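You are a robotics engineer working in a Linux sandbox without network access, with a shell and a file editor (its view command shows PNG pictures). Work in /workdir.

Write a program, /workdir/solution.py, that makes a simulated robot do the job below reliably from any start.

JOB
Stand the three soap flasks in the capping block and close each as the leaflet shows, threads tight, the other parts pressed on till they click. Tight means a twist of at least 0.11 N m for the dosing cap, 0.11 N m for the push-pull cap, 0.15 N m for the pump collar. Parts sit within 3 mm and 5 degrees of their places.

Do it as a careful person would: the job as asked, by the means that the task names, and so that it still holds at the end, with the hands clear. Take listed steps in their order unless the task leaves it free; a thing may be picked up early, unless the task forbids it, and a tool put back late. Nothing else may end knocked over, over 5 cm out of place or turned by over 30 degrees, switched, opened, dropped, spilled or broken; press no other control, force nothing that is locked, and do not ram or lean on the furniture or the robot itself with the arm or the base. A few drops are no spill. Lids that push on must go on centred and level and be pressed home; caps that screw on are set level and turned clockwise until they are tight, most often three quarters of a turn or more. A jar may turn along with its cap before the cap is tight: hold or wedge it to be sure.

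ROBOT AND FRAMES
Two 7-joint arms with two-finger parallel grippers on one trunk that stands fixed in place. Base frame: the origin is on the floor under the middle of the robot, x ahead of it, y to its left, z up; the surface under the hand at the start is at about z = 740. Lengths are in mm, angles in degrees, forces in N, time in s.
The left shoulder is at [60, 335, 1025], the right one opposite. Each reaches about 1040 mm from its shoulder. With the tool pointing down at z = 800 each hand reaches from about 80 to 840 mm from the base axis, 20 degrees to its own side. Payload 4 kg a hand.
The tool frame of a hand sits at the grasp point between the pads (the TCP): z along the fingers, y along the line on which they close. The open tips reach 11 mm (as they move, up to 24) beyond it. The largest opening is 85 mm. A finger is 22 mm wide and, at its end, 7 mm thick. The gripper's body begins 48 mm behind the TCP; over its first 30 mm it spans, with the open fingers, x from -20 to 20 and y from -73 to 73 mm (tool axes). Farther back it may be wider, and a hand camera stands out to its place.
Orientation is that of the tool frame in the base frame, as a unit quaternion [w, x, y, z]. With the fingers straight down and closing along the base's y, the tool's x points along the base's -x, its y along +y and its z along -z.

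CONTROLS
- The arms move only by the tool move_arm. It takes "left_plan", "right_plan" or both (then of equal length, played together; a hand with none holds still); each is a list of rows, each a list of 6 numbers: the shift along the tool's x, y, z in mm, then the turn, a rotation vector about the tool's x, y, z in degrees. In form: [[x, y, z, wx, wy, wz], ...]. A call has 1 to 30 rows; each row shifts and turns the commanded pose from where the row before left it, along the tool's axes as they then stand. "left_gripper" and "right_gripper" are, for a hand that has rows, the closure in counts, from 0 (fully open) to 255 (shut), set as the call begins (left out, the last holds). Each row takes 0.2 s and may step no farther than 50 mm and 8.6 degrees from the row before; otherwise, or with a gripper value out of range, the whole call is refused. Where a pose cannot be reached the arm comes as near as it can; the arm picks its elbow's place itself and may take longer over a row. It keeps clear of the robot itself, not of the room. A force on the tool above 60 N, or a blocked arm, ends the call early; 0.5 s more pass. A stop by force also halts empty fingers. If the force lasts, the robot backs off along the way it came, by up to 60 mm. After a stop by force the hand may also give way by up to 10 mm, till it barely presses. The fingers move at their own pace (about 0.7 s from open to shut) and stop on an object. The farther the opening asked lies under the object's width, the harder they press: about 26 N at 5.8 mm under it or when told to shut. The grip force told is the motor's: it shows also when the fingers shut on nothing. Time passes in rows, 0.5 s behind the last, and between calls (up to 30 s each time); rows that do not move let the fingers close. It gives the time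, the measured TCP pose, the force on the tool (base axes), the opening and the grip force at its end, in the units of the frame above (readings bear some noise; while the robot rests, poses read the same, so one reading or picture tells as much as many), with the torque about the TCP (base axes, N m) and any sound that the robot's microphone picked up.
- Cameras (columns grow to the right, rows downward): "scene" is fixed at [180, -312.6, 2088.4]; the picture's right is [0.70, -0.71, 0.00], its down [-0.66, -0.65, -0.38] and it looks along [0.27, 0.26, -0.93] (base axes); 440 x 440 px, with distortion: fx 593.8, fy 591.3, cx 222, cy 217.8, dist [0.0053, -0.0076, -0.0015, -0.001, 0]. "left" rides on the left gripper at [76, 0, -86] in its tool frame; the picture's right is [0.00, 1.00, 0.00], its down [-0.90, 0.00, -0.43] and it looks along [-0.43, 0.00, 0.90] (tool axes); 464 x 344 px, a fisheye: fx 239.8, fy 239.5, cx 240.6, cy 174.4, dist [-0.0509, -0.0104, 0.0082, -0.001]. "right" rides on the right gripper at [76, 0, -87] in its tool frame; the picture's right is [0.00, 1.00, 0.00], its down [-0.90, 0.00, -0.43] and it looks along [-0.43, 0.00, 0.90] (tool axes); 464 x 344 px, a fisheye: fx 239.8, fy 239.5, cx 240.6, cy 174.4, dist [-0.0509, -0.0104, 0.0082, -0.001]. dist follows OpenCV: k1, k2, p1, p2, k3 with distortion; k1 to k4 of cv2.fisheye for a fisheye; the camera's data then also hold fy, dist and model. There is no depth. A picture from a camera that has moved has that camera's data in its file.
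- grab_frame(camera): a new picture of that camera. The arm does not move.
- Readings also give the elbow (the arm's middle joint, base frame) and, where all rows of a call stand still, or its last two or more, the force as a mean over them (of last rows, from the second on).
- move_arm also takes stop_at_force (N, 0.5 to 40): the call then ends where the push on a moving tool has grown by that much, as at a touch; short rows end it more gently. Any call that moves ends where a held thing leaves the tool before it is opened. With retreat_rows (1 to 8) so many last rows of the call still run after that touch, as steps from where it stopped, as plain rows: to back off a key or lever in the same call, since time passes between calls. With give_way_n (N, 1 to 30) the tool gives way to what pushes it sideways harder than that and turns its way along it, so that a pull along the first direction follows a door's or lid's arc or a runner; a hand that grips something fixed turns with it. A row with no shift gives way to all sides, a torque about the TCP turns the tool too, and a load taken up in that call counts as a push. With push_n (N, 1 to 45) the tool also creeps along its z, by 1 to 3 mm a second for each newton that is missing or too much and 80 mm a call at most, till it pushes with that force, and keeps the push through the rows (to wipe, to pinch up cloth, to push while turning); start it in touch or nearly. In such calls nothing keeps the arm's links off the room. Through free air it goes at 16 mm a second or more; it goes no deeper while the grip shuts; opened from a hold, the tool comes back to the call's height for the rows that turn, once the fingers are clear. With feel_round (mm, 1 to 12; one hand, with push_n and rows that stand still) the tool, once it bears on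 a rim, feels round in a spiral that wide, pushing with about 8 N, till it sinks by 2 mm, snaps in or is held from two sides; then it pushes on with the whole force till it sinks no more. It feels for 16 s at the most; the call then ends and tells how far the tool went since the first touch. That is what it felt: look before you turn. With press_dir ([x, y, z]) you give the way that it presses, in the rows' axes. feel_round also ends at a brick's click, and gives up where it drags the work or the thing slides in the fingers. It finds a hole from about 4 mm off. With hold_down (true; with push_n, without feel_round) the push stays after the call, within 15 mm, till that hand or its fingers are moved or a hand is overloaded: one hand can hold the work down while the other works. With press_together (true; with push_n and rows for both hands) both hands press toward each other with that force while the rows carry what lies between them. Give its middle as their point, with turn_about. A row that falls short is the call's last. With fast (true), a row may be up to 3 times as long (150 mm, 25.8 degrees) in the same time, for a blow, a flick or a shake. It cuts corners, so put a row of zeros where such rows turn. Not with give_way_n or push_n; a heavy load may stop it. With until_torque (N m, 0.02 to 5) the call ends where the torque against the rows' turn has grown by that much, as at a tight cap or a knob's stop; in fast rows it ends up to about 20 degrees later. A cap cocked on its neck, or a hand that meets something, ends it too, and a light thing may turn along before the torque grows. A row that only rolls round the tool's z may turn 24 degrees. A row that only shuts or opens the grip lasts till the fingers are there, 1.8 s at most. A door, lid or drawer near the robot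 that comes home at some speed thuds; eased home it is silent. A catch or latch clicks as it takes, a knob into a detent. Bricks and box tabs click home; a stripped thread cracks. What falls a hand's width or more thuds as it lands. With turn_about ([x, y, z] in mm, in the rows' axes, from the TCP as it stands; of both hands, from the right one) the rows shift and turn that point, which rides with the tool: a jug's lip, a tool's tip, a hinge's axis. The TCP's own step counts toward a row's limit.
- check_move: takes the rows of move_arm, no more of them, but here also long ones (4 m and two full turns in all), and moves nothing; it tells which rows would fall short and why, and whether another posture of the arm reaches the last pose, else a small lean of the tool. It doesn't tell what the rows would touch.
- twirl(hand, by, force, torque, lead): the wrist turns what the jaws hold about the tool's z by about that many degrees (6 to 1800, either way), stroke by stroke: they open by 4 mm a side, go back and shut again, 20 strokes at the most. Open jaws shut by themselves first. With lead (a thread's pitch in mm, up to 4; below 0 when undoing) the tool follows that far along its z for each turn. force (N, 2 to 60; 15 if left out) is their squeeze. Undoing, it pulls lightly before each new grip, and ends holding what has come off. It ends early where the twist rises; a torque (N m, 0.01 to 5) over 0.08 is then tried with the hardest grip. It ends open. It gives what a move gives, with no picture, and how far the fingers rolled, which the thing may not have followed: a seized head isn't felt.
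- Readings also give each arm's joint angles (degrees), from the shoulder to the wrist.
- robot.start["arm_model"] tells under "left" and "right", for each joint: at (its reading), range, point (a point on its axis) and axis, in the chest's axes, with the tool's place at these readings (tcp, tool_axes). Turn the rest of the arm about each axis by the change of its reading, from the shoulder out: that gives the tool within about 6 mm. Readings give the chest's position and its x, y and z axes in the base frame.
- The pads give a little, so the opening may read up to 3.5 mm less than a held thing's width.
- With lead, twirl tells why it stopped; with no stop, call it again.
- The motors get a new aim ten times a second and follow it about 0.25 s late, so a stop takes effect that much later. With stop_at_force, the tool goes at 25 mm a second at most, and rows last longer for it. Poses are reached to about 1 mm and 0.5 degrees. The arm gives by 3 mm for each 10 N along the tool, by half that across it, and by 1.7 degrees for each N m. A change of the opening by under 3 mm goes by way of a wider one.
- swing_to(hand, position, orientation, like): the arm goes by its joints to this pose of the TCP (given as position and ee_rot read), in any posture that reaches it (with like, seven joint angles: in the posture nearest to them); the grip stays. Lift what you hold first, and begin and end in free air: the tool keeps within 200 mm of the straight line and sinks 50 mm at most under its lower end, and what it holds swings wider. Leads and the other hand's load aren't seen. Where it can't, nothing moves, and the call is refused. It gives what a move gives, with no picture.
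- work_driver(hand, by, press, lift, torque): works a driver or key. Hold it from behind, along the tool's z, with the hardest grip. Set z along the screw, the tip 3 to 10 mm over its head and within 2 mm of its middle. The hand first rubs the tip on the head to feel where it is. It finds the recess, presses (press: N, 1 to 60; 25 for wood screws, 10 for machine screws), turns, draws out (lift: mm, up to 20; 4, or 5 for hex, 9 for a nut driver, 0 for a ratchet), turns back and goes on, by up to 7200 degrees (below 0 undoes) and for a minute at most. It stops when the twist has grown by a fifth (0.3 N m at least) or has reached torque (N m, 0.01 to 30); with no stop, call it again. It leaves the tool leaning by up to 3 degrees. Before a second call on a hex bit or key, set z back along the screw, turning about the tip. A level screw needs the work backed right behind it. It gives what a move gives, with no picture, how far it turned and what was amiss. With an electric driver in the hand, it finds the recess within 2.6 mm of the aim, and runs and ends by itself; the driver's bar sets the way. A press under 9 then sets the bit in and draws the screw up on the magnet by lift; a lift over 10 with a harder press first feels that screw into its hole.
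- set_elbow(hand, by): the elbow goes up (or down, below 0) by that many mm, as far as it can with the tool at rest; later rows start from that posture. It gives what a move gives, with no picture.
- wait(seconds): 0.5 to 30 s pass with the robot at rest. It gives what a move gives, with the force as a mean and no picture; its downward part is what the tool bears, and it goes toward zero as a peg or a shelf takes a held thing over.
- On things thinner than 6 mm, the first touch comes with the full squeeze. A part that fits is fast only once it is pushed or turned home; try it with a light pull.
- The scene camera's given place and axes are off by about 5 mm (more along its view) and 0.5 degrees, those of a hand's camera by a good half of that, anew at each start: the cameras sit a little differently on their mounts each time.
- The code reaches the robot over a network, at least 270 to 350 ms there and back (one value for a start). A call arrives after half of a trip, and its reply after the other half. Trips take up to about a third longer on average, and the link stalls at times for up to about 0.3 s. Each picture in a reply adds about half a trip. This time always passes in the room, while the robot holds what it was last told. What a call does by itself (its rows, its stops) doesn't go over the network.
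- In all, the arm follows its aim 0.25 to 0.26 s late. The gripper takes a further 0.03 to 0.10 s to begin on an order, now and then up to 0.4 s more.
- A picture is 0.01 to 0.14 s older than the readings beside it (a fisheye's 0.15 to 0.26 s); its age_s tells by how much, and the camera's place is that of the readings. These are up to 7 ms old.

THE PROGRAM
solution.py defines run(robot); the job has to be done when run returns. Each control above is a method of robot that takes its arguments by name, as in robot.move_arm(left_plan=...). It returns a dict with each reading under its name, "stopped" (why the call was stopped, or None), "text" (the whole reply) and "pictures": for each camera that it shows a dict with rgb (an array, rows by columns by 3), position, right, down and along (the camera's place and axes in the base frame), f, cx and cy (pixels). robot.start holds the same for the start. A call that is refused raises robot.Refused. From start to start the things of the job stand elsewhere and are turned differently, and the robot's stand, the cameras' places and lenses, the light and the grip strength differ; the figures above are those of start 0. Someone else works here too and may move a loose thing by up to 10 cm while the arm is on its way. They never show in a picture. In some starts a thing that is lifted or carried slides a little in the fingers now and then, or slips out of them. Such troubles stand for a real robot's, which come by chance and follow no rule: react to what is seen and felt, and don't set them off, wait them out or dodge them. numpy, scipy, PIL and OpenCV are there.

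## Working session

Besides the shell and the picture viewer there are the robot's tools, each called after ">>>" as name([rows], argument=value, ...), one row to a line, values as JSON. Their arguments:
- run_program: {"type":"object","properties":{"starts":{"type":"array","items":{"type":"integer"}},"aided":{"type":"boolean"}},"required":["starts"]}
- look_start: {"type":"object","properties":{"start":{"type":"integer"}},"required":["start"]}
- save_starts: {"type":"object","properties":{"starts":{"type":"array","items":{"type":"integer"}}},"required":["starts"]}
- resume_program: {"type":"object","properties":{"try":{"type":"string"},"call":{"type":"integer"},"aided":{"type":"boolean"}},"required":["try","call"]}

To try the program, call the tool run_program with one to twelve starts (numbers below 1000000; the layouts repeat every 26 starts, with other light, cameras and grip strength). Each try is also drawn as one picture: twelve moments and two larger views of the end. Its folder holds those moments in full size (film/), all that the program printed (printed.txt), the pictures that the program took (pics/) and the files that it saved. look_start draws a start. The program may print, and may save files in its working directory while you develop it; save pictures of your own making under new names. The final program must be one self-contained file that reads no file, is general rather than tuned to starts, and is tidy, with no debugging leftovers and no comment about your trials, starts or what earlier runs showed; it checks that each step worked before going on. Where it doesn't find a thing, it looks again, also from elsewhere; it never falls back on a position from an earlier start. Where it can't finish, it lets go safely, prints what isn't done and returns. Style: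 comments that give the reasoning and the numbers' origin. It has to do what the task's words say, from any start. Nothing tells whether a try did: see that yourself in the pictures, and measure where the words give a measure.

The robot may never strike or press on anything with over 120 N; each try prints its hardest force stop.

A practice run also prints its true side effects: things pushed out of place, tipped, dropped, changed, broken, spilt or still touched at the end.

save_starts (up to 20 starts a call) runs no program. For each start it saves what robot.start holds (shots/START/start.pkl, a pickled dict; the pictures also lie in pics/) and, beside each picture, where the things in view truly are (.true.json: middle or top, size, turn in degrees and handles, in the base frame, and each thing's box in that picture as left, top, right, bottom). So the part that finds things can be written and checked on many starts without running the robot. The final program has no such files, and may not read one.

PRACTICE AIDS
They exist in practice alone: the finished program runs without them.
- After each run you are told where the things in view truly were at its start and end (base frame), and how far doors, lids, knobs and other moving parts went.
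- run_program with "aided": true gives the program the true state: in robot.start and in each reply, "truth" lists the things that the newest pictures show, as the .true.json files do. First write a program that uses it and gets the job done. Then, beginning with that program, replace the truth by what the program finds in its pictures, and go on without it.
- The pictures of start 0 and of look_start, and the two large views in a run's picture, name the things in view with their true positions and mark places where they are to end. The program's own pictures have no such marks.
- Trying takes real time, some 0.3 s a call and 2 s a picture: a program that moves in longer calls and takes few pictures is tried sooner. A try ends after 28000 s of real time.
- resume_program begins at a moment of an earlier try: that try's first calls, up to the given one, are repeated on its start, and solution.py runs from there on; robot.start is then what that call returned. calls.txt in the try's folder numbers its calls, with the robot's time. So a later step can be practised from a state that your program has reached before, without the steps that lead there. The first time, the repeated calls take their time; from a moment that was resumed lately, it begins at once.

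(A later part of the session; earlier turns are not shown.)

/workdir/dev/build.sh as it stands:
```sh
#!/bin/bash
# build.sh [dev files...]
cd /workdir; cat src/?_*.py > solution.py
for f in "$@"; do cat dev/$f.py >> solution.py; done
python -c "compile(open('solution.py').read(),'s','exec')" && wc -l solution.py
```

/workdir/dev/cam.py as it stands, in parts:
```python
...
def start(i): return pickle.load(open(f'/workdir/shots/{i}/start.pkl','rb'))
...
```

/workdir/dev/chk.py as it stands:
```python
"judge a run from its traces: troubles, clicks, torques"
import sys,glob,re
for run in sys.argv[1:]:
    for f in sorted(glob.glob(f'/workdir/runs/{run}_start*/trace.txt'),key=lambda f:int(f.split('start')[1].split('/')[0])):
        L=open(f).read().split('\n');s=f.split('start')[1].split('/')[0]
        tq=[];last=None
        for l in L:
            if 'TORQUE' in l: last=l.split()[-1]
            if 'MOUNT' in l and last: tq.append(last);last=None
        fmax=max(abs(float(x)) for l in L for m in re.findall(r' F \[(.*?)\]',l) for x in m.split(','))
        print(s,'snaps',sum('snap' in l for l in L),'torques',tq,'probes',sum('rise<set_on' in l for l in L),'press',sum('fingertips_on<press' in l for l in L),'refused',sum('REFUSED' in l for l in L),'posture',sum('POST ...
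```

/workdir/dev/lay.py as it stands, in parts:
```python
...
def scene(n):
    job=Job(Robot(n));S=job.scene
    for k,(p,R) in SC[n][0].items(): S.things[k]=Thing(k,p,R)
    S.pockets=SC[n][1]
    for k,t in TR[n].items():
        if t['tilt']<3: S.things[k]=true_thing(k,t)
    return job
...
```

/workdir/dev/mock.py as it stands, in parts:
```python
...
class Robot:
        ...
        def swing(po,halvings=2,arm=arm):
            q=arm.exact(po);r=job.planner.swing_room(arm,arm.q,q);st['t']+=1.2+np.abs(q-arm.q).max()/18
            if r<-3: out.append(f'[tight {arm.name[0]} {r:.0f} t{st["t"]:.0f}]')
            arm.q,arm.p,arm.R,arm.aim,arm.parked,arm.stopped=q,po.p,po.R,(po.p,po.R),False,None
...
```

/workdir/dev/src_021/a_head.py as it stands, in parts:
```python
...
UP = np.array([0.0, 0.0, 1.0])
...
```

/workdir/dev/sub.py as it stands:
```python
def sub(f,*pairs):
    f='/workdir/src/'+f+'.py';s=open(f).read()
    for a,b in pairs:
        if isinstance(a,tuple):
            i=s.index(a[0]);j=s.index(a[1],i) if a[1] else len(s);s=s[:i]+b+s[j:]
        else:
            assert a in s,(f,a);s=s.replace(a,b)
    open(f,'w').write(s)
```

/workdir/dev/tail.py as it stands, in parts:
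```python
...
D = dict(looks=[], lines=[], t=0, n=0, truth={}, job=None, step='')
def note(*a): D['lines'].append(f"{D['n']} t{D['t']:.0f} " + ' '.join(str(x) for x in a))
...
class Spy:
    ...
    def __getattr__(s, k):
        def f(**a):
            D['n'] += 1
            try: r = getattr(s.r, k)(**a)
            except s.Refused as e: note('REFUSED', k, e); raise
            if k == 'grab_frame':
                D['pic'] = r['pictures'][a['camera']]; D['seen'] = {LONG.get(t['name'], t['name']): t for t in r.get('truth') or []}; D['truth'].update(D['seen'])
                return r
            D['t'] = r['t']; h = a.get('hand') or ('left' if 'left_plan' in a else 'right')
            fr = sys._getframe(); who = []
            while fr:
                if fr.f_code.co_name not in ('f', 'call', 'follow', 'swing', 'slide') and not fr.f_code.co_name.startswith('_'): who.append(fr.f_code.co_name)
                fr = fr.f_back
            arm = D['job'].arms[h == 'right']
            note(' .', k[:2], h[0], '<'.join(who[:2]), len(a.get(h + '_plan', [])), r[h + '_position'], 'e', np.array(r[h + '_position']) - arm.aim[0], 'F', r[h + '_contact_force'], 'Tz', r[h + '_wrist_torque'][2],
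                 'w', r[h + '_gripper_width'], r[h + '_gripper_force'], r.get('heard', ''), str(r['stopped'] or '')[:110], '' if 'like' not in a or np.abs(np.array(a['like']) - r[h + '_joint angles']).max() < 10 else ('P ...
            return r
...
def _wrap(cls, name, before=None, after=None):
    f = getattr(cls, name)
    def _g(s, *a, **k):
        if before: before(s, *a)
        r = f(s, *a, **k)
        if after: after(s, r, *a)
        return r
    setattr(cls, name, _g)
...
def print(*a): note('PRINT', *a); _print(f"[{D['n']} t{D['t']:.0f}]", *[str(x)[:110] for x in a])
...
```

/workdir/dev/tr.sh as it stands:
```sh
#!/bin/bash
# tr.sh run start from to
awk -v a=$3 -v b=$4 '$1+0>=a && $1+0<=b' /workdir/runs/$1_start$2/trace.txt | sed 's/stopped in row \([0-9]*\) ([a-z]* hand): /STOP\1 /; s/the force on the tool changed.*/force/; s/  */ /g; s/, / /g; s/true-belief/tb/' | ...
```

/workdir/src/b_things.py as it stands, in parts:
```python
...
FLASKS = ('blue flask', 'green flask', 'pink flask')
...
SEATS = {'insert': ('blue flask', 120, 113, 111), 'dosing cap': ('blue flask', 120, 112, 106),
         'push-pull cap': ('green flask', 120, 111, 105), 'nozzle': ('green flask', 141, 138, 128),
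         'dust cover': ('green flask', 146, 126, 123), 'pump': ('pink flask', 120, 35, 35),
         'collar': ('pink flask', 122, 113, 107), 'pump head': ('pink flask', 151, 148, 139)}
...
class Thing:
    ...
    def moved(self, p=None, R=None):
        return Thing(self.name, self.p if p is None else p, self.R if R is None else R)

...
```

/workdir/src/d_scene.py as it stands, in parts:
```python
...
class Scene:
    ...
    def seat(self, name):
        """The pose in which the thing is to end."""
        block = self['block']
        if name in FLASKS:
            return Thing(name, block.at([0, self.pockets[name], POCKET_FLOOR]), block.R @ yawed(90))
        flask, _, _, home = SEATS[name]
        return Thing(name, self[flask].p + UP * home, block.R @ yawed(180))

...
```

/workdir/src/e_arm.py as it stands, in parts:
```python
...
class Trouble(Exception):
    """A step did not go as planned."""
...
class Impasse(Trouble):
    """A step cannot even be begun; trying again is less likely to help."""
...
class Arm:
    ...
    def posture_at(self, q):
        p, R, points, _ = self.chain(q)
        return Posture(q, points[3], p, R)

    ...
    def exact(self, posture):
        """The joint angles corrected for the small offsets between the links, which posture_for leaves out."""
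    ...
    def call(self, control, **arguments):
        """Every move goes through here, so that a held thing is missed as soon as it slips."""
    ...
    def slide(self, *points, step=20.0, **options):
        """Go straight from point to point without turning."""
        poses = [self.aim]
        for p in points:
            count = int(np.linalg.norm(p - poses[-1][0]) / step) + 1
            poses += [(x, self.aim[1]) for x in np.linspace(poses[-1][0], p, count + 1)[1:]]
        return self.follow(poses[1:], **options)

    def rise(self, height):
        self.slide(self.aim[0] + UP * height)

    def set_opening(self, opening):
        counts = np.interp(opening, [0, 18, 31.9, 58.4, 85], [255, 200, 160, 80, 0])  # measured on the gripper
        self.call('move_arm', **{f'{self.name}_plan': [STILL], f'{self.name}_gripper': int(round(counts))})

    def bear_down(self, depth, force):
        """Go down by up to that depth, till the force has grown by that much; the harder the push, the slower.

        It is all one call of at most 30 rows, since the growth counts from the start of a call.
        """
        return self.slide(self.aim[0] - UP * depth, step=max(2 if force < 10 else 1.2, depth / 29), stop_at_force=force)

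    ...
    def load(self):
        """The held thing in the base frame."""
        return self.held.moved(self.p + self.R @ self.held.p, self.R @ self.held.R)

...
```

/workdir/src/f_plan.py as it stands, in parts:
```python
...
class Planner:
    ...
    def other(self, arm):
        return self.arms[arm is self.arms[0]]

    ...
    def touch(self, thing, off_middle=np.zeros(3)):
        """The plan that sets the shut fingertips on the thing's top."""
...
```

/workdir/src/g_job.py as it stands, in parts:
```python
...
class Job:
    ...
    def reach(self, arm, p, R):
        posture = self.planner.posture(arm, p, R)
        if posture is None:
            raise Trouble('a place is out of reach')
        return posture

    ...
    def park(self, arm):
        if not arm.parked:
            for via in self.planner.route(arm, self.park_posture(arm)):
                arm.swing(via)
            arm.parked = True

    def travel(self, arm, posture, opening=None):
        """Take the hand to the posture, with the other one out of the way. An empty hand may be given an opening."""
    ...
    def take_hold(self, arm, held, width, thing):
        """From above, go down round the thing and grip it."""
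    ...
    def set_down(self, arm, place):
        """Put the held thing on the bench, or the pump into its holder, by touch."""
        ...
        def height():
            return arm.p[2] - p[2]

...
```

```bash
cd /workdir/dev; cat > e.py <<'E'
from sub import sub
sub('e_arm',('''    """A step cannot even be begun; trying again is less likely to help."""''','''    """Trying again is less likely to help, or not without risk."""'''),
("            raise Trouble('the hand has run into something')","            raise Impasse('the hand has run into something')"),
("    def release(self, opening):",'''    def weigh(self):
        """What the hand bears. A single reading scatters by 0.5 N, so this is a mean over some time."""
        self.call('wait', seconds=2)
        return -self.force[2]

    def release(self, opening):'''),
("SAG = 12  # how far a held thing may have slid down in the fingers unnoticed","SAG = 12  # allowance for a held thing that has slid down in the fingers unnoticed"))
sub('g_job',
("LEAD = 4.0  # pitch of the threads\n","LEAD = 4.0  # pitch of the threads\nFLASK_WEIGHT = 1.6  # as the wrist feels it; a part weighs next to nothing\n"),
("""        self.take_hold(plan.arm, plan.held, plan.width, thing)
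        plan.arm.rise(""","""        self.take_hold(plan.arm, plan.held, plan.width, thing)
        if self.caught(plan.arm):
            plan.arm.clicked = True
            raise Trouble(f'the {thing.name} holds fast on its flask')
        plan.arm.rise("""),
("    def let_go(self, arm, opening):",'''    def caught(self, arm):
        """Lift a part that is over its seat a little. If the flask comes along, set both back and tell so.

        A cap catches the thread as soon as it is set on, and one that has slid in the fingers does so unnoticed.
        """
        name = arm.held.name
        if name in FLASKS or np.hypot(*(arm.load().middle - self.scene.seat(name).middle)[:2]) > 15:
            return False
        arm.rise(8)
        if arm.weigh() < 0.55 * FLASK_WEIGHT:
            return False
        arm.bear_down(16, 4)
        flask, _, rest, _ = SEATS[name]
        arm.felt_at(self.scene[flask].p[2] + rest)
        return True

    def let_go(self, arm, opening):'''),
("        arm.held = arm.held.moved(arm.held.p + (thing.p - arm.load().p)[2] * arm.R[2])\n","        arm.felt_at(thing.p[2])\n"),
('''    def set_down(self, arm, place):
        """Put the held thing on the bench, or the pump into its holder, by touch."""''','''    def set_down(self, arm, place, caution=0):
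        """Put the held thing on the bench, or the pump into its holder, by touch; with caution, from that much higher."""'''),
("""        self.travel(arm, self.reach(arm, p + UP * height, R))
""","""        self.travel(arm, self.reach(arm, p + UP * (height + caution), R))
        if caution and arm.slide(p + UP * height, step=4, stop_at_force=5):
            raise Impasse(f'something is in the way under the {thing.name}')
"""),
('''        """Set what the hand holds on a free place, as it is gripped."""''','''        """After a mishap, set what the hand holds on a free place, as it is gripped."""'''),
("goals, arm.q[6], 30)\n            if place:\n                return self.set_down(arm, place)","goals, arm.q[6], 90)\n            if place:\n                return self.set_down(arm, place, caution=60)"),
("            if arm.clicked or height() < min(inside, miss - 5.5):","            if arm.clicked or height() < min(inside, miss - 5.5) or self.caught(arm):"),
("(arm.clicked or arm.held.name in self.scene.mounted):","(arm.clicked or arm.held.name in self.scene.mounted or self.caught(arm)):"),
)
sub('e_arm',("    def look(self):",'''    def felt_at(self, height):
        """The held thing's base has been felt to be at this height, which tells how far it has slid."""
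        self.held = self.held.moved(self.held.p + (height - self.load().p[2]) * self.R[2])

    def look(self):'''))
E
python3 e.py; cd ..; cat > dev/x8.py <<'E'


# ======== experiment: things gripped higher than is believed, as after a slide
SLID = {'insert': 7, 'dosing cap': 21, 'push-pull cap': 7, 'nozzle': 7, 'dust cover': 17, 'pump': 7, 'collar': 7, 'pump head': 5}
_pick1, _take1 = Job.pick, Job.take_hold
def _pick(job, plan):
    D['slid'] = SLID.pop(plan.held.name, 0) if plan.place.thing.p[2] > 770 else 0
    _pick1(job, plan)
def _take(job, arm, held, width, thing):
    d, D['slid'] = D.get('slid', 0), 0
    d *= (1, .6, 1.15)[int(arm.robot.start['left_position'][0]) % 3]
    if d: print('SLID', thing.name, round(d))
    _take1(job, arm, held, width, thing.moved(thing.p + UP * d))
Job.pick, Job.take_hold = _pick, _take
_wrap(Arm, 'weigh', None, lambda arm, r: note('WEIGH %.2f' % r))
E
sed -i "s/h = a.get('hand') or ('left' if 'left_plan' in a else 'right')/h = D['h'] = D['h'] if k == 'wait' else a.get('hand') or ('left' if 'left_plan' in a else 'right')/" dev/tail.py; dev/build.sh tail x8
```

```text
2144 solution.py
```

>>> run_program(starts=[0,2,5,11], aided=true)

```text
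start 0: the program ran to its end; ended at 828 s after 337 calls; force stops 0; side effects: none; picture: runs/034_start0/film.png
truly, at the start (base frame, mm): laundry soap flask middle [619.0, 311.0, 800.0], turned -8.0 degrees; dish soap flask middle [510.0, 414.0, 800.0], turned -93.0 degrees; hand soap flask middle [706.0, 233.0, 800.0], turned -177.0 degrees; pump body middle [701.0, -259.0, 811.0], turned -90.0 degrees; pouring insert middle [708.0, 84.0, 753.0], turned -89.0 degrees; dosing cap middle [800.0, -216.0, 760.0], turned 60.0 degrees; push-pull cap middle [363.0, -44.0, 758.0], turned -80.0 degrees; push-pull nozzle middle [457.0, 15.0, 749.0], turned -148.0 degrees; dust cover middle [471.0, 100.0, 754.0], turned -159.0 degrees; pump collar middle [591.0, -338.0, 749.0], turned 144.0 degrees; pump head middle [559.0, -267.0, 762.0], turned -105.0 degrees; closure board middle [633.0, -197.0, 789.0], turned -90.0 degrees
truly, at the end (base frame, mm): laundry soap flask middle [609.0, 184.0, 808.0], turned -90.0 degrees; dish soap flask middle [610.0, 101.0, 808.0], turned -90.0 degrees; hand soap flask middle [611.0, 16.0, 808.0], turned 88.0 degrees; pump body middle [610.0, 16.0, 841.0], turned -47.0 degrees; dosing cap middle [609.0, 184.0, 874.0], turned -109.0 degrees; push-pull cap middle [610.0, 101.0, 871.0], turned 60.0 degrees; dust cover middle [610.0, 101.0, 886.0], turned -168.0 degrees; pump collar middle [611.0, 16.0, 864.0], turned -12.0 degrees; pump head middle [601.0, 16.0, 899.0], turned -90.0 degrees; closure board middle [632.0, -197.0, 789.0], turned -90.0 degrees
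[75 t220] SLID insert 4
[90 t247] SLID dosing cap 13
[131 t346] SLID push-pull cap 4
[171 t440] SLID nozzle 4
[186 t466] SLID dust cover 10
[201 t498] SLID pump 4
[217 t528] SLID collar 4
[254 t623] SLID pump head 3
[260 t634] pump head: the pump head slipped out of the fingers
[337 t828] The three flasks stand in the block and are closed.

start 2: the program ran to its end; ended at 735 s after 287 calls; force stops 0; side effects: none; picture: runs/034_start2/film.png
truly, at the start (base frame, mm): laundry soap flask middle [758.0, 361.0, 800.0], turned -147.0 degrees; dish soap flask middle [698.0, 189.0, 800.0], turned 116.0 degrees; hand soap flask middle [621.0, 321.0, 800.0], turned -78.0 degrees; pump body middle [701.0, -359.0, 811.0], turned -90.0 degrees; pouring insert middle [491.0, -368.0, 753.0], turned -46.0 degrees; dosing cap middle [699.0, -121.0, 760.0], turned 37.0 degrees; push-pull cap middle [653.0, -484.0, 758.0], turned 162.0 degrees; push-pull nozzle middle [486.0, -297.0, 749.0], turned 99.0 degrees; dust cover middle [466.0, -60.0, 754.0], turned -56.0 degrees; pump collar middle [856.0, -193.0, 749.0], turned 6.0 degrees; pump head middle [606.0, -351.0, 762.0], turned 104.0 degrees; closure board middle [633.0, -297.0, 789.0], turned -90.0 degrees
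truly, at the end (base frame, mm): laundry soap flask middle [610.0, 86.0, 808.0], turned -90.0 degrees; dish soap flask middle [610.0, 0.0, 808.0], turned 90.0 degrees; hand soap flask middle [609.0, -85.0, 808.0], turned -90.0 degrees; pump body middle [609.0, -85.0, 841.0], turned -62.0 degrees; dosing cap middle [610.0, 86.0, 874.0], turned -62.0 degrees; push-pull cap middle [610.0, 0.0, 871.0], turned 19.0 degrees; push-pull nozzle middle [610.0, 0.0, 885.0], turned 135.0 degrees; dust cover middle [610.0, 0.0, 886.0], turned -50.0 degrees; pump collar middle [609.0, -85.0, 864.0], turned 167.0 degrees; pump head middle [600.0, -85.0, 899.0], turned -91.0 degrees; closure board middle [632.0, -297.0, 789.0], turned -90.0 degrees
[69 t198] SLID insert 7
[84 t233] SLID dosing cap 21
[126 t335] push-pull cap: the push-pull cap is not where it was
[185 t498] SLID nozzle 7
[200 t528] SLID dust cover 17
[214 t554] SLID pump 7
[230 t590] SLID collar 7
[274 t702] SLID pump head 5
[287 t734] The three flasks stand in the block and are closed.

start 5: the program ran to its end; ended at 751 s after 282 calls; force stops 0; side effects: none; picture: runs/034_start5/film.png
truly, at the start (base frame, mm): laundry soap flask middle [672.0, 270.0, 800.0], turned -123.0 degrees; dish soap flask middle [714.0, 442.0, 800.0], turned -149.0 degrees; hand soap flask middle [421.0, 321.0, 800.0], turned -145.0 degrees; pump body middle [746.0, -318.0, 811.0], turned -93.0 degrees; pouring insert middle [579.0, 114.0, 753.0], turned -112.0 degrees; dosing cap middle [587.0, -334.0, 770.0], turned 110.0 degrees; push-pull cap middle [895.0, -388.0, 758.0], turned -26.0 degrees; push-pull nozzle middle [928.0, -202.0, 749.0], turned 176.0 degrees; dust cover middle [583.0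, 18.0, 754.0], turned -16.0 degrees; pump collar middle [485.0, -289.0, 749.0], turned -147.0 degrees; pump head middle [638.0, -112.0, 752.0], turned -123.0 degrees; closure board middle [681.0, -253.0, 789.0], turned -93.0 degrees
truly, at the end (base frame, mm): laundry soap flask middle [660.0, 135.0, 808.0], turned -90.0 degrees; dish soap flask middle [660.0, 50.0, 808.0], turned 90.0 degrees; hand soap flask middle [659.0, -35.0, 808.0], turned -90.0 degrees; pump body middle [660.0, -35.0, 841.0], turned -66.0 degrees; pouring insert middle [660.0, 135.0, 873.0], turned -111.0 degrees; dosing cap middle [660.0, 135.0, 874.0], turned 20.0 degrees; push-pull cap middle [660.0, 50.0, 871.0], turned -103.0 degrees; push-pull nozzle middle [660.0, 50.0, 885.0], turned -172.0 degrees; dust cover middle [660.0, 50.0, 886.0], turned 6.0 degrees; pump collar middle [659.0, -35.0, 864.0], turned 84.0 degrees; pump head middle [650.0, -35.0, 899.0], turned -90.0 degrees; closure board middle [681.0, -253.0, 789.0], turned -93.0 degrees
[76 t268] SLID insert 4
[91 t295] SLID dosing cap 13
[134 t404] SLID push-pull cap 4
[181 t521] SLID nozzle 4
[196 t554] SLID dust cover 10
[210 t580] SLID pump 4
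[226 t613] SLID collar 4
[269 t724] SLID pump head 3
[282 t751] The three flasks stand in the block and are closed.

start 11: the program ran to its end; ended at 699 s after 283 calls; force stops 0; side effects: none; picture: runs/034_start11/film.png
truly, at the start (base frame, mm): laundry soap flask middle [675.0, 203.0, 800.0], turned -51.0 degrees; dish soap flask middle [522.0, 204.0, 800.0], turned -152.0 degrees; hand soap flask middle [556.0, 378.0, 800.0], turned -71.0 degrees; pump body middle [691.0, -347.0, 811.0], turned -86.0 degrees; pouring insert middle [466.0, -356.0, 753.0], turned -165.0 degrees; dosing cap middle [832.0, -463.0, 760.0], turned -137.0 degrees; push-pull cap middle [444.0, -49.0, 758.0], turned 91.0 degrees; push-pull nozzle middle [424.0, -413.0, 749.0], turned 154.0 degrees; dust cover middle [827.0, -330.0, 754.0], turned 98.0 degrees; pump collar middle [489.0, 9.0, 749.0], turned -64.0 degrees; pump head middle [612.0, -193.0, 762.0], turned -122.0 degrees; closure board middle [619.0, -289.0, 789.0], turned -86.0 degrees
truly, at the end (base frame, mm): laundry soap flask middle [610.0, 86.0, 808.0], turned -91.0 degrees; dish soap flask middle [611.0, 0.0, 808.0], turned -90.0 degrees; hand soap flask middle [611.0, -84.0, 808.0], turned -91.0 degrees; pump body middle [611.0, -84.0, 841.0], turned -58.0 degrees; dosing cap middle [610.0, 86.0, 874.0], turned 81.0 degrees; push-pull cap middle [611.0, 0.0, 871.0], turned -150.0 degrees; dust cover middle [611.0, 0.0, 886.0], turned 121.0 degrees; pump collar middle [611.0, -84.0, 864.0], turned 99.0 degrees; pump head middle [601.0, -84.0, 899.0], turned -90.0 degrees; closure board middle [619.0, -289.0, 789.0], turned -87.0 degrees
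[89 t273] SLID insert 7
[104 t298] SLID dosing cap 21
[148 t402] SLID push-pull cap 7
[188 t500] SLID nozzle 7
[203 t531] SLID dust cover 17
[217 t556] SLID pump 7
[233 t587] SLID collar 7
[270 t674] SLID pump head 5
[283 t699] The three flasks stand in the block and are closed.
```

```bash
cd /workdir; python3 dev/chk.py 034; for s in 0 2 5 11; do echo == $s; grep -E "WEIGH|SLID" runs/034_start$s/trace.txt | cut -d' ' -f3- | tr '\n' ';'; echo; done; dev/tr.sh 034 2 84 104 150;  dev/tr.sh 034 0 254 264 170
```

```text
0 snaps 4 torques ['0.23', '0.19', '0.32'] probes 0 press 0 refused 0 posture 0 Fmax 4.2 sounds {'thud'}  cpu 110
2 snaps 4 torques ['0.19', '0.35', '0.26'] probes 0 press 0 refused 0 posture 0 Fmax 3.1 sounds set()  cpu 98
5 snaps 4 torques ['0.20', '0.23', '0.35'] probes 0 press 0 refused 0 posture 0 Fmax 3.0 sounds set()  cpu 114
11 snaps 4 torques ['0.40', '0.19', '0.33'] probes 0 press 0 refused 0 posture 0 Fmax 3.4 sounds set()  cpu 93
== 0
PRINT SLID insert 4;PRINT SLID dosing cap 13;WEIGH 1.70;PRINT SLID push-pull cap 4;WEIGH 1.00;PRINT SLID nozzle 4;PRINT SLID dust cover 10;PRINT SLID pump 4;PRINT SLID collar 4;PRINT SLID pump head 3;
== 2
PRINT SLID insert 7;PRINT SLID dosing cap 21;WEIGH 2.00;PRINT SLID nozzle 7;PRINT SLID dust cover 17;PRINT SLID pump 7;PRINT SLID collar 7;WEIGH 1.90;PRINT SLID pump head 5;
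== 5
PRINT SLID insert 4;PRINT SLID dosing cap 13;WEIGH 1.70;PRINT SLID push-pull cap 4;WEIGH 1.90;PRINT SLID nozzle 4;PRINT SLID dust cover 10;PRINT SLID pump 4;PRINT SLID collar 4;WEIGH 2.00;PRINT SLID pump head 3;
== 11
PRINT SLID insert 7;PRINT SLID dosing cap 21;WEIGH 1.00;PRINT SLID push-pull cap 7;WEIGH 1.60;PRINT SLID nozzle 7;PRINT SLID dust cover 17;PRINT SLID pump 7;PRINT SLID collar 7;WEIGH 1.40;PRINT SLID pump head 5;
84 t233 LOOK sight dosing cap tb [ 0.5 0.4 -0. ] tool [ 0. -0.6 0. ] tilt 0 yaw 37.0 foot 740.0
84 t233 TRACK dosing cap match 0.87 ('err' array([-0.9 -0.4 0. ]))
84 t233 PRINT SLID dosing cap 21
85 t235 . sw r take_hold<pick 0 [697.1 -120.3 835.4] e [-0.1 -0.3 -0.4] F [-0.1 0.0 -0.5] Tz 0.0 w 50.0 0.1 
86 t238 . mo r take_hold<pick 11 [697.6 -121.3 790.6] e [ 0.4 -1.3 -1.8] F [0.1 0.4 0.5] Tz -0.01 w 50.0 0.1 
87 t239 . mo r set_opening<grip 1 [697.7 -121.2 791.4] e [ 0.5 -1.2 -1. ] F [0.3 -0.4 -0.2] Tz 0.06 w 35.6 23.5 
88 t241 . mo r rise<pick 3 [697.7 -119.9 849.8] e [ 0.5 0.1 -1. ] F [-0.4 -1.0 -0.2] Tz -0.02 w 35.6 24.0 
89 t243 . sw r travel<set_on 0 [698.3 -120.1 980.4] e [ 0.6 -0.2 0.4] F [-0.4 -0.7 -0.4] Tz 0.01 w 35.6 23.5 
90 t248 . sw r travel<set_on 0 [610.1 84.0 945.7] e [-0.2 -0. 0.1] F [0.3 0.8 0.1] Tz -0.02 w 35.6 23.7 
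91 t249 . sw r set_on<mount 0 [610.3 83.9 927.2] e [ 0. -0.1 -0.4] F [0.3 0.3 -0.4] Tz 0.01 w 35.6 23.9 
92 t252 . mo r bear_down<set_on 23 [609.7 84.4 911.3] e [-0.6 0.4 29.3] F [-0.5 -0.3 1.0] Tz 0.0 w 35.6 24.3 STOP11 force
93 t254 . mo r bear_down<set_on 15 [609.8 84.4 911.3] e [ 0.1 0. 29.7] F [0.5 -0.6 -0.1] Tz -0.01 w 35.6 23.3 STOP4 force
94 t255 . mo r rise<caught 1 [610.6 85.0 918.5] e [ 0.8 0.6 -0.8] F [-0.4 -0.5 -2.6] Tz 0.0 w 35.6 24.2 
95 t258 . wa r weigh<caught 0 [610.5 85.1 918.6] e [ 0.7 0.7 -0.7] F [-0.1 0.5 -2.0] Tz 0.0 w 35.6 23.8 
95 t258 WEIGH 2.00
96 t260 . mo r bear_down<caught 9 [610.1 84.5 911.4] e [0.3 0.1 8.1] F [-0.3 -0.3 1.7] Tz 0.03 w 35.6 23.9 STOP9 force
97 t262 . mo r twist<screw 6 [609.7 85.1 910.8] e [-0.3 0.2 -0.1] F [-1.2 -0.2 -0.6] Tz 0.01 w 35.6 24.0 
97 t262 TWIST 48
98 t264 . mo r set_opening<release 1 [609.9 84.8 909.8] e [-0.1 -0.1 -1.1] F [0.0 -0.3 0.7] Tz -0.04 w 48.7 0.1 
99 t266 . mo r rise<regrip 3 [610.6 83.8 962.2] e [ 0.6 -1.1 -1.8] F [0.4 0.0 -2.1] Tz -0.01 w 48.7 0.1 
100 t270 . sw r park<travel 0 [399.7 -350.5 1070.1] e [-0.3 -0.5 0.1] F [-0.3 0.8 -0.2] Tz 0.02 w 48.7 0.1 
101 t273 . sw l travel<regrip 0 [610.2 84.5 947.9] e [-0.2 -0.4 0.4] F [0.0 0.2 0.6] Tz -0.02 w 48.9 0.0 
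102 t274 . sw l take_hold<regrip 0 [610.6 85.1 932.1] e [ 0.2 0.2 -0.4] F [-0.3 0.3 -1.1] Tz -0.01 w 48.9 0.1 
103 t277 . mo l take_hold<regrip 10 [610.9 85.1 893.1] e [ 0.5 0.2 -1.3] F [0.5 -0.7 0.4] Tz -0.01 w 48.1 0.1 
104 t278 . mo l set_opening<grip 1 [610.8 85.1 893.6] e [ 0.4 0.2 -0.8] F [0.1 1.3 -0.5] Tz 0.02 w 35.4 24.0 
254 t623 LOOK sight pump head tb [-0.8 0.1 0.5] tool [-0.7 0.1 -0.7] tilt 0 yaw -105.0 foot 750.0
254 t623 TRACK pump head match 0.87 ('err' array([-0.3 -0.6 -0.5]))
254 t623 PRINT SLID pump head 3
255 t624 . sw r take_hold<pick 0 [565.9 -268.0 810.7] e [ 0.2 0.3 -0.6] F [0.5 0.9 -0.2] Tz -0.01 w 39.7 0.1 
256 t626 . mo r take_hold<pick 5 [564.7 -268.9 791.1] e [-1. -0.6 -0.5] F [0.3 -0.5 0.2] Tz 0.02 w 39.7 0.1 
257 t628 . mo r set_opening<grip 1 [564.8 -268.8 791.4] e [-0.9 -0.5 -0.2] F [0.0 0.8 0.6] Tz 0.01 w 25.7 25.6 
258 t629 . mo r rise<pick 2 [563.9 -267.3 824.7] e [-1.8 1. -1.6] F [-0.2 -0.1 -0.2] Tz -0.02 w 25.7 25.8 
259 t631 . sw r travel<set_on 0 [564.0 -267.0 940.8] e [0.1 0.3 0.8] F [0.2 0.3 -0.3] Tz 0.01 w 25.7 25.9 
260 t634 . sw r travel<set_on 0 [608.8 12.4 967.6] e [ 0.9 -3.9 0. ] F [0.3 0.2 -1.6] Tz 0.0 w 0.0 21.1 thud stopped (right hand): the held thing left the tool; the comma
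260 t634 PRINT pump head: the pump head slipped out of the fingers
261 t636 . sw r park<search 0 [399.6 -349.9 1070.5] e [-0.4 0.1 0.5] F [0.6 0.1 0.7] Tz -0.01 w 0.0 21.0 
262 t638 . mo l set_opening<overview 1 [400.1 450.1 1070.2] e [0.1 0.1 0.2] F [-0.2 -0.5 -0.5] Tz 0.02 w 85.4 0.1 
263 t642 . sw l overview<search 0 [630.1 289.6 1060.1] e [ 0.1 -0.4 0.1] F [-0.1 -0.1 0.1] Tz -0.02 w 85.4 0.2 
```

```bash
cd /workdir; cat > solution.py <<'E'
import numpy as np
def run(robot):
    r=robot.wait(seconds=2)
    print([k for k in r if k not in robot.start]); print(r['text'][:900])
    for sec in (0.5,2,5,10):
        v=[robot.wait(seconds=sec) for _ in range(12)]
        print(sec,[np.round(np.std([x[h+'_contact_force'] for x in v],0),2).tolist() for h in('left','right')])
    for n in (10,30):
        v=[robot.move_arm(left_plan=[[0]*6]*n) for _ in range(12)]
        print('rows',n,np.round(np.std([x['left_contact_force'] for x in v],0),2))
    print([k for k in v[0] if k not in robot.start]); print(v[0]['text'][:700])
E
```

```text
(no output)
```

>>> run_program(starts=[0], aided=true)

```text
start 0: the program ran to its end; ended at 366 s after 73 calls; force stops 0; side effects: none; picture: runs/035_start0/film.png
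truly, at the start (base frame, mm): laundry soap flask middle [619.0, 311.0, 800.0], turned -8.0 degrees; dish soap flask middle [510.0, 414.0, 800.0], turned -93.0 degrees; hand soap flask middle [706.0, 233.0, 800.0], turned -177.0 degrees; pump body middle [701.0, -259.0, 811.0], turned -90.0 degrees; pouring insert middle [708.0, 84.0, 753.0], turned -89.0 degrees; dosing cap middle [800.0, -216.0, 760.0], turned 60.0 degrees; push-pull cap middle [363.0, -44.0, 758.0], turned -80.0 degrees; push-pull nozzle middle [457.0, 15.0, 749.0], turned -148.0 degrees; dust cover middle [471.0, 100.0, 754.0], turned -159.0 degrees; pump collar middle [591.0, -338.0, 749.0], turned 144.0 degrees; pump head middle [559.0, -267.0, 762.0], turned -105.0 degrees; closure board middle [633.0, -197.0, 789.0], turned -90.0 degrees
truly, at the end (base frame, mm): laundry soap flask middle [619.0, 311.0, 800.0], turned -8.0 degrees; dish soap flask middle [510.0, 414.0, 800.0], turned -93.0 degrees; hand soap flask middle [706.0, 233.0, 800.0], turned -177.0 degrees; pump body middle [701.0, -259.0, 811.0], turned -90.0 degrees; pouring insert middle [708.0, 84.0, 753.0], turned -89.0 degrees; dosing cap middle [800.0, -216.0, 760.0], turned 60.0 degrees; push-pull cap middle [363.0, -44.0, 758.0], turned -80.0 degrees; push-pull nozzle middle [457.0, 15.0, 749.0], turned -148.0 degrees; dust cover middle [471.0, 100.0, 754.0], turned -159.0 degrees; pump collar middle [591.0, -338.0, 749.0], turned 144.0 degrees; pump head middle [559.0, -267.0, 762.0], turned -105.0 degrees; closure board middle [633.0, -197.0, 789.0], turned -90.0 degrees
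['left_mean force', 'right_mean force']
t: 2.7
left_position: [493.5, 227.8, 1065.1]
left_ee_rot: [0.0, 0.0, 1.0, 0.0]
left_contact_force: [-0.6, -0.9, -0.2]
left_mean force: [-0.03, -0.05, -0.08]
left_wrist_torque: [0.01, -0.03, -0.01]
left_gripper_width: 85.3
left_gripper_force: 0.0
left_joint angles: [-1.4, 20.2, -21.3, 79.7, 7.3, 81.5, 160.2]
left_elbow: [201.2, 339.4, 1420.5]
right_position: [509.8, -188.4, 1037.4]
right_ee_rot: [0.0, 0.0, 1.0, 0.0]
right_contact_force: [0.9, -0.9, 0.5]
right_mean force: [0.03, -0.05, -0.13]
right_wrist_torque: [0.01, 0.03, -0.01]
right_gripper_width: 85.1
right_gripper_force: 0.1
right_joint angles: [-11.9, 30.7, -49.7, 77.8, 23.2, 81.8, 143.0]
right_elbow: [264.8, -378.8, 1388.5]
chest position: [-0.0, -0.0, 1024.9]
chest axes: [[1.0, 0.0, 0.0], [0.0, 1.0, 0.0], [0.0, 0.0, 1.0]]
0.5 [[0.46, 0.67, 0.51], [0.49, 0.3, 0.52]]
2 [[0.56, 0.46, 0.33], [0.49, 0.58, 0.41]]
5 [[0.55, 0.34, 0.38], [0.42, 0.59, 0.51]]
10 [[0.41, 0.53, 0.48], [0.47, 0.54, 0.4]]
rows 10 [0.44 0.51 0.56]
rows 30 [0.43 0.37 0.49]
['left_mean force', 'right_mean force', "left joints allow a turn about the tool's z of"]
t: 290.8
left_position: [493.5, 227.8, 1065.1]
left_ee_rot: [0.0, 0.0, 1.0, 0.0]
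left_contact_force: [-0.3, -0.5, 0.0]
left_mean force: [0.0, -0.01, 0.03]
left_wrist_torque: [0.02, 0.01, -0.02]
left_gripper_width: 85.3
left_gripper_force: 0.0
left_joint angles: [-1.4, 20.2, -21.3, 79.7, 7.3, 81.5, 160.2]
left_elbow: [201.2, 339.4, 1420.5]
right_position: [509.8, -188.4, 1037.4]
right_ee_rot: [0.0, 0.0, 1.0, 0.0]
right_contact_force: [0.5, 0.1, 0.6]
right_mean force: [0.01, 0.02, -0.03]
right_wrist_torque: [0.01, -0.02, -0.03]
right_gripper_width: 85.1
right_gripper_force: 0.0
right_joint angles: [-11.9, 30.7, -49.7, 77.8, 23.2, 81.8, 143.0]
right_elbow: [264.8, -378.8, 1388.5]
left joints al
```

```bash
cd /workdir/dev; cat > e.py <<'E'
from sub import sub
sub('e_arm',("""        self.call('wait', seconds=2)
        return -self.force[2]
""","""        return -self.robot.wait(seconds=1)[f'{self.name}_mean force'][2]
"""),("so this is a mean over some time","so this is the mean over a second"))
sub('g_job',("0.55 * FLASK_WEIGHT","FLASK_WEIGHT / 2"))
E
python3 e.py; cd ..; for r in 02[0-7] 031 033; do grep -B1 -hE "PRINT.*(slipped|slid so)" runs/${r}_start*/trace.txt 2>/dev/null| grep -v "^--" | sed 's/  */ /g' | awk '/PRINT/{print prev " || " $0} {prev=$4" "$6" "$8$9$10}' | cut -c1-130; done | grep -v "set_opening<_drop"
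```

```text
mo set_on<mount [612.4,101.2,849.7] || 71 t189 PRINT green flask: the green flask slipped out of the fingers; trying again
sw travel<set_on [650.2,-66.5,945.4] || 287 t659 PRINT pump head: the pump head slipped out of the fingers; trying again
mo set_opening<mount [615.1,204.1,892.3] || 44 t137 PRINT blue flask: the blue flask slid so far that the fingers hold it by anoth
mo set_opening<mount [460.1,10.7,876.5] || 215 t566 PRINT nozzle: the nozzle slipped out of the fingers
sw travel<set_on [457.9,11.0,980.4] || 257 t671 PRINT nozzle: the nozzle slid so far that the fingers hold it by another part
mo rise<free_hands [457.8,10.4,984.3] || 258 t672 PRINT nozzle: the nozzle slipped out of the fingers
mo set_opening<mount [601.3,-336.6,871.2] || 438 t1109 PRINT collar: the collar slipped out of the fingers
mo set_opening<mount [523.1,204.5,923.4] || 75 t215 PRINT green flask: the green flask slipped out of the fingers
mo set_opening<mount [689.3,-350.0,978.2] || 276 t710 PRINT pump: the pump slipped out of the fingers
mo set_opening<mount [491.7,12.7,840.4] || 322 t816 PRINT collar: the collar slipped out of the fingers
mo set_opening<mount [562.5,60.6,957.3] || 91 t245 PRINT pink flask: the pink flask slipped out of the fingers
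mo set_opening<mount [482.3,-102.3,904.1] || 138 t368 PRINT insert: the insert slipped out of the fingers
mo set_opening<mount [484.4,-8.7,948.1] || 281 t710 PRINT dust cover: the dust cover slipped out of the fingers
mo set_opening<mount [727.5,-340.8,855.9] || 147 t379 PRINT push-pull cap: the push-pull cap slipped out of the fingers
mo set_opening<mount [527.5,80.4,840.9] || 218 t570 PRINT nozzle: the nozzle slipped out of the fingers
mo set_opening<mount [636.6,-349.6,910.8] || 339 t867 PRINT pump head: the pump head slipped out of the fingers
mo set_opening<mount [497.9,-364.7,947.1] || 78 t219 PRINT insert: the insert slipped out of the fingers
mo set_opening<mount [588.3,-332.8,961.1] || 103 t328 PRINT dosing cap: the dosing cap slipped out of the fingers
mo set_opening<mount [583.0,26.3,878.6] || 241 t683 PRINT dust cover: the dust cover slipped out of the fingers
mo set_opening<mount [744.7,-319.7,983.8] || 304 t852 PRINT pump: the pump slipped out of the fingers
mo set_opening<mount [570.5,-265.8,873.2] || 111 t296 PRINT pump head: the pump head slipped out of the fingers
mo set_opening<mount [625.8,-196.7,911.1] || 130 t356 PRINT pump head: the pump head slipped out of the fingers
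mo set_opening<mount [727.0,-341.4,877.4] || 59 t165 PRINT push-pull cap: the push-pull cap slipped out of the fingers
mo set_opening<mount [730.3,-344.9,899.8] || 91 t252 PRINT push-pull cap: the push-pull cap slipped out of the fingers
mo set_opening<mount [500.2,-366.1,888.2] || 48 t141 PRINT insert: the insert slipped out of the fingers
mo set_opening<mount [652.1,-114.7,916.5] || 119 t351 PRINT pump head: the pump head slipped out of the fingers
sw travel<set_on [685.5,283.3,898.3] || 66 t221 PRINT blue flask: the blue flask slipped out of the fingers
sw travel<set_down [680.9,276.6,940.1] || 125 t404 PRINT blue flask: the blue flask slipped out of the fingers
sw travel<set_down [400.2,178.1,939.8] || 194 t629 PRINT blue flask: the blue flask slipped out of the fingers
mo rise<pick [553.8,-17.8,815.0] || 332 t999 PRINT insert: the insert slipped out of the fingers
sw travel<set_on [646.4,277.9,899.8] || 85 t282 PRINT blue flask: the blue flask slipped out of the fingers
sw travel<set_down [403.3,49.2,855.7] || 130 t422 PRINT blue flask: the blue flask slid so far that the fingers hold it by another
mo rise<pick [419.7,516.3,908.4] || 191 t594 PRINT pink flask: the pink flask slid so far that the fingers hold it by another part
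mo rise<free_hands [419.3,516.1,908.7] || 192 t595 PRINT pink flask: the pink flask slipped out of the fingers
mo rise<pick [420.4,519.7,909.4] || 221 t676 PRINT pink flask: the pink flask slid so far that the fingers hold it by another part
sw travel<set_on [600.9,370.7,903.6] || 74 t228 PRINT blue flask: the blue flask slipped out of the fingers
sw travel<set_on [660.7,85.1,950.9] || 231 t657 PRINT dosing cap: the dosing cap slipped out of the fingers
mo rise<pick [516.6,487.1,908.6] || 56 t160 PRINT green flask: the green flask slipped out of the fingers
mo rise<pick [715.6,422.4,910.8] || 100 t291 PRINT pink flask: the pink flask slipped out of the fingers
sw travel<set_down [555.1,-32.9,905.0] || 130 t346 PRINT dosing cap: the dosing cap slipped out of the fingers
mo rise<pick [709.8,440.5,909.9] || 50 t179 PRINT green flask: the green flask slid so far that the fingers hold it by another par
sw travel<set_on [748.8,355.6,928.0] || 121 t408 PRINT green flask: the green flask slipped out of the fingers
sw travel<set_on [482.8,-4.1,980.7] || 231 t594 PRINT dust cover: the dust cover slid so far that the fingers hold it by another p
mo rise<free_hands [482.6,-4.4,981.1] || 232 t596 PRINT dust cover: the dust cover slipped out of the fingers
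mo rise<pick [570.0,336.0,910.5] || 83 t283 PRINT green flask: the green flask slipped out of the fingers
sw travel<set_on [659.1,117.5,1018.9] || 88 t270 PRINT green flask: the green flask slipped out of the fingers
sw travel<set_down [461.4,227.9,841.8] || 180 t560 PRINT green flask: the green flask slipped out of the fingers
mo rise<pick [459.2,219.9,839.6] || 218 t674 PRINT green flask: the green flask slipped out of the fingers
sw travel<set_on [660.7,134.9,934.9] || 312 t938 PRINT insert: the insert slipped out of the fingers
sw travel<set_down [478.2,97.9,860.4] || 43 t139 PRINT blue flask: the nozzle slipped out of the fingers
sw travel<set_on [614.2,199.2,937.6] || 30 t99 PRINT blue flask: the blue flask slipped out of the fingers
```

```bash
cd /workdir; cat > dev/x9.py <<'E'


# ======== experiment: random drops on the way
_travel1 = Job.travel
D['drops'] = 3
def _travel(job, arm, posture, opening=None):
    if 'rng' not in D: D['rng'] = np.random.default_rng(int(1e3 * arm.camera.focal[0]) + SEED)
    rng = D['rng']
    if arm.held and D['drops'] and rng.random() < 0.27:
        D['drops'] -= 1
        job.park(job.planner.other(arm)); job.heading_for = arm, posture
        route = job.planner.route(arm, posture)
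        for via in route[:-1]: arm.swing(via)
        arm.swing(arm.posture_at(arm.q + rng.uniform(.35, 1) * (arm.exact(route[-1]) - arm.q)))
        print('DROP', arm.held.name, arm.load().p)
        held, arm.held = arm.held, None; arm.set_opening(arm.opening + 6); arm.held = held; arm.set_opening(0)
        raise Trouble('not dropped')
    return _travel1(job, arm, posture, opening)
Job.travel = _travel
SEED = 1
E
dev/build.sh tail x9
```

```text
2148 solution.py
```

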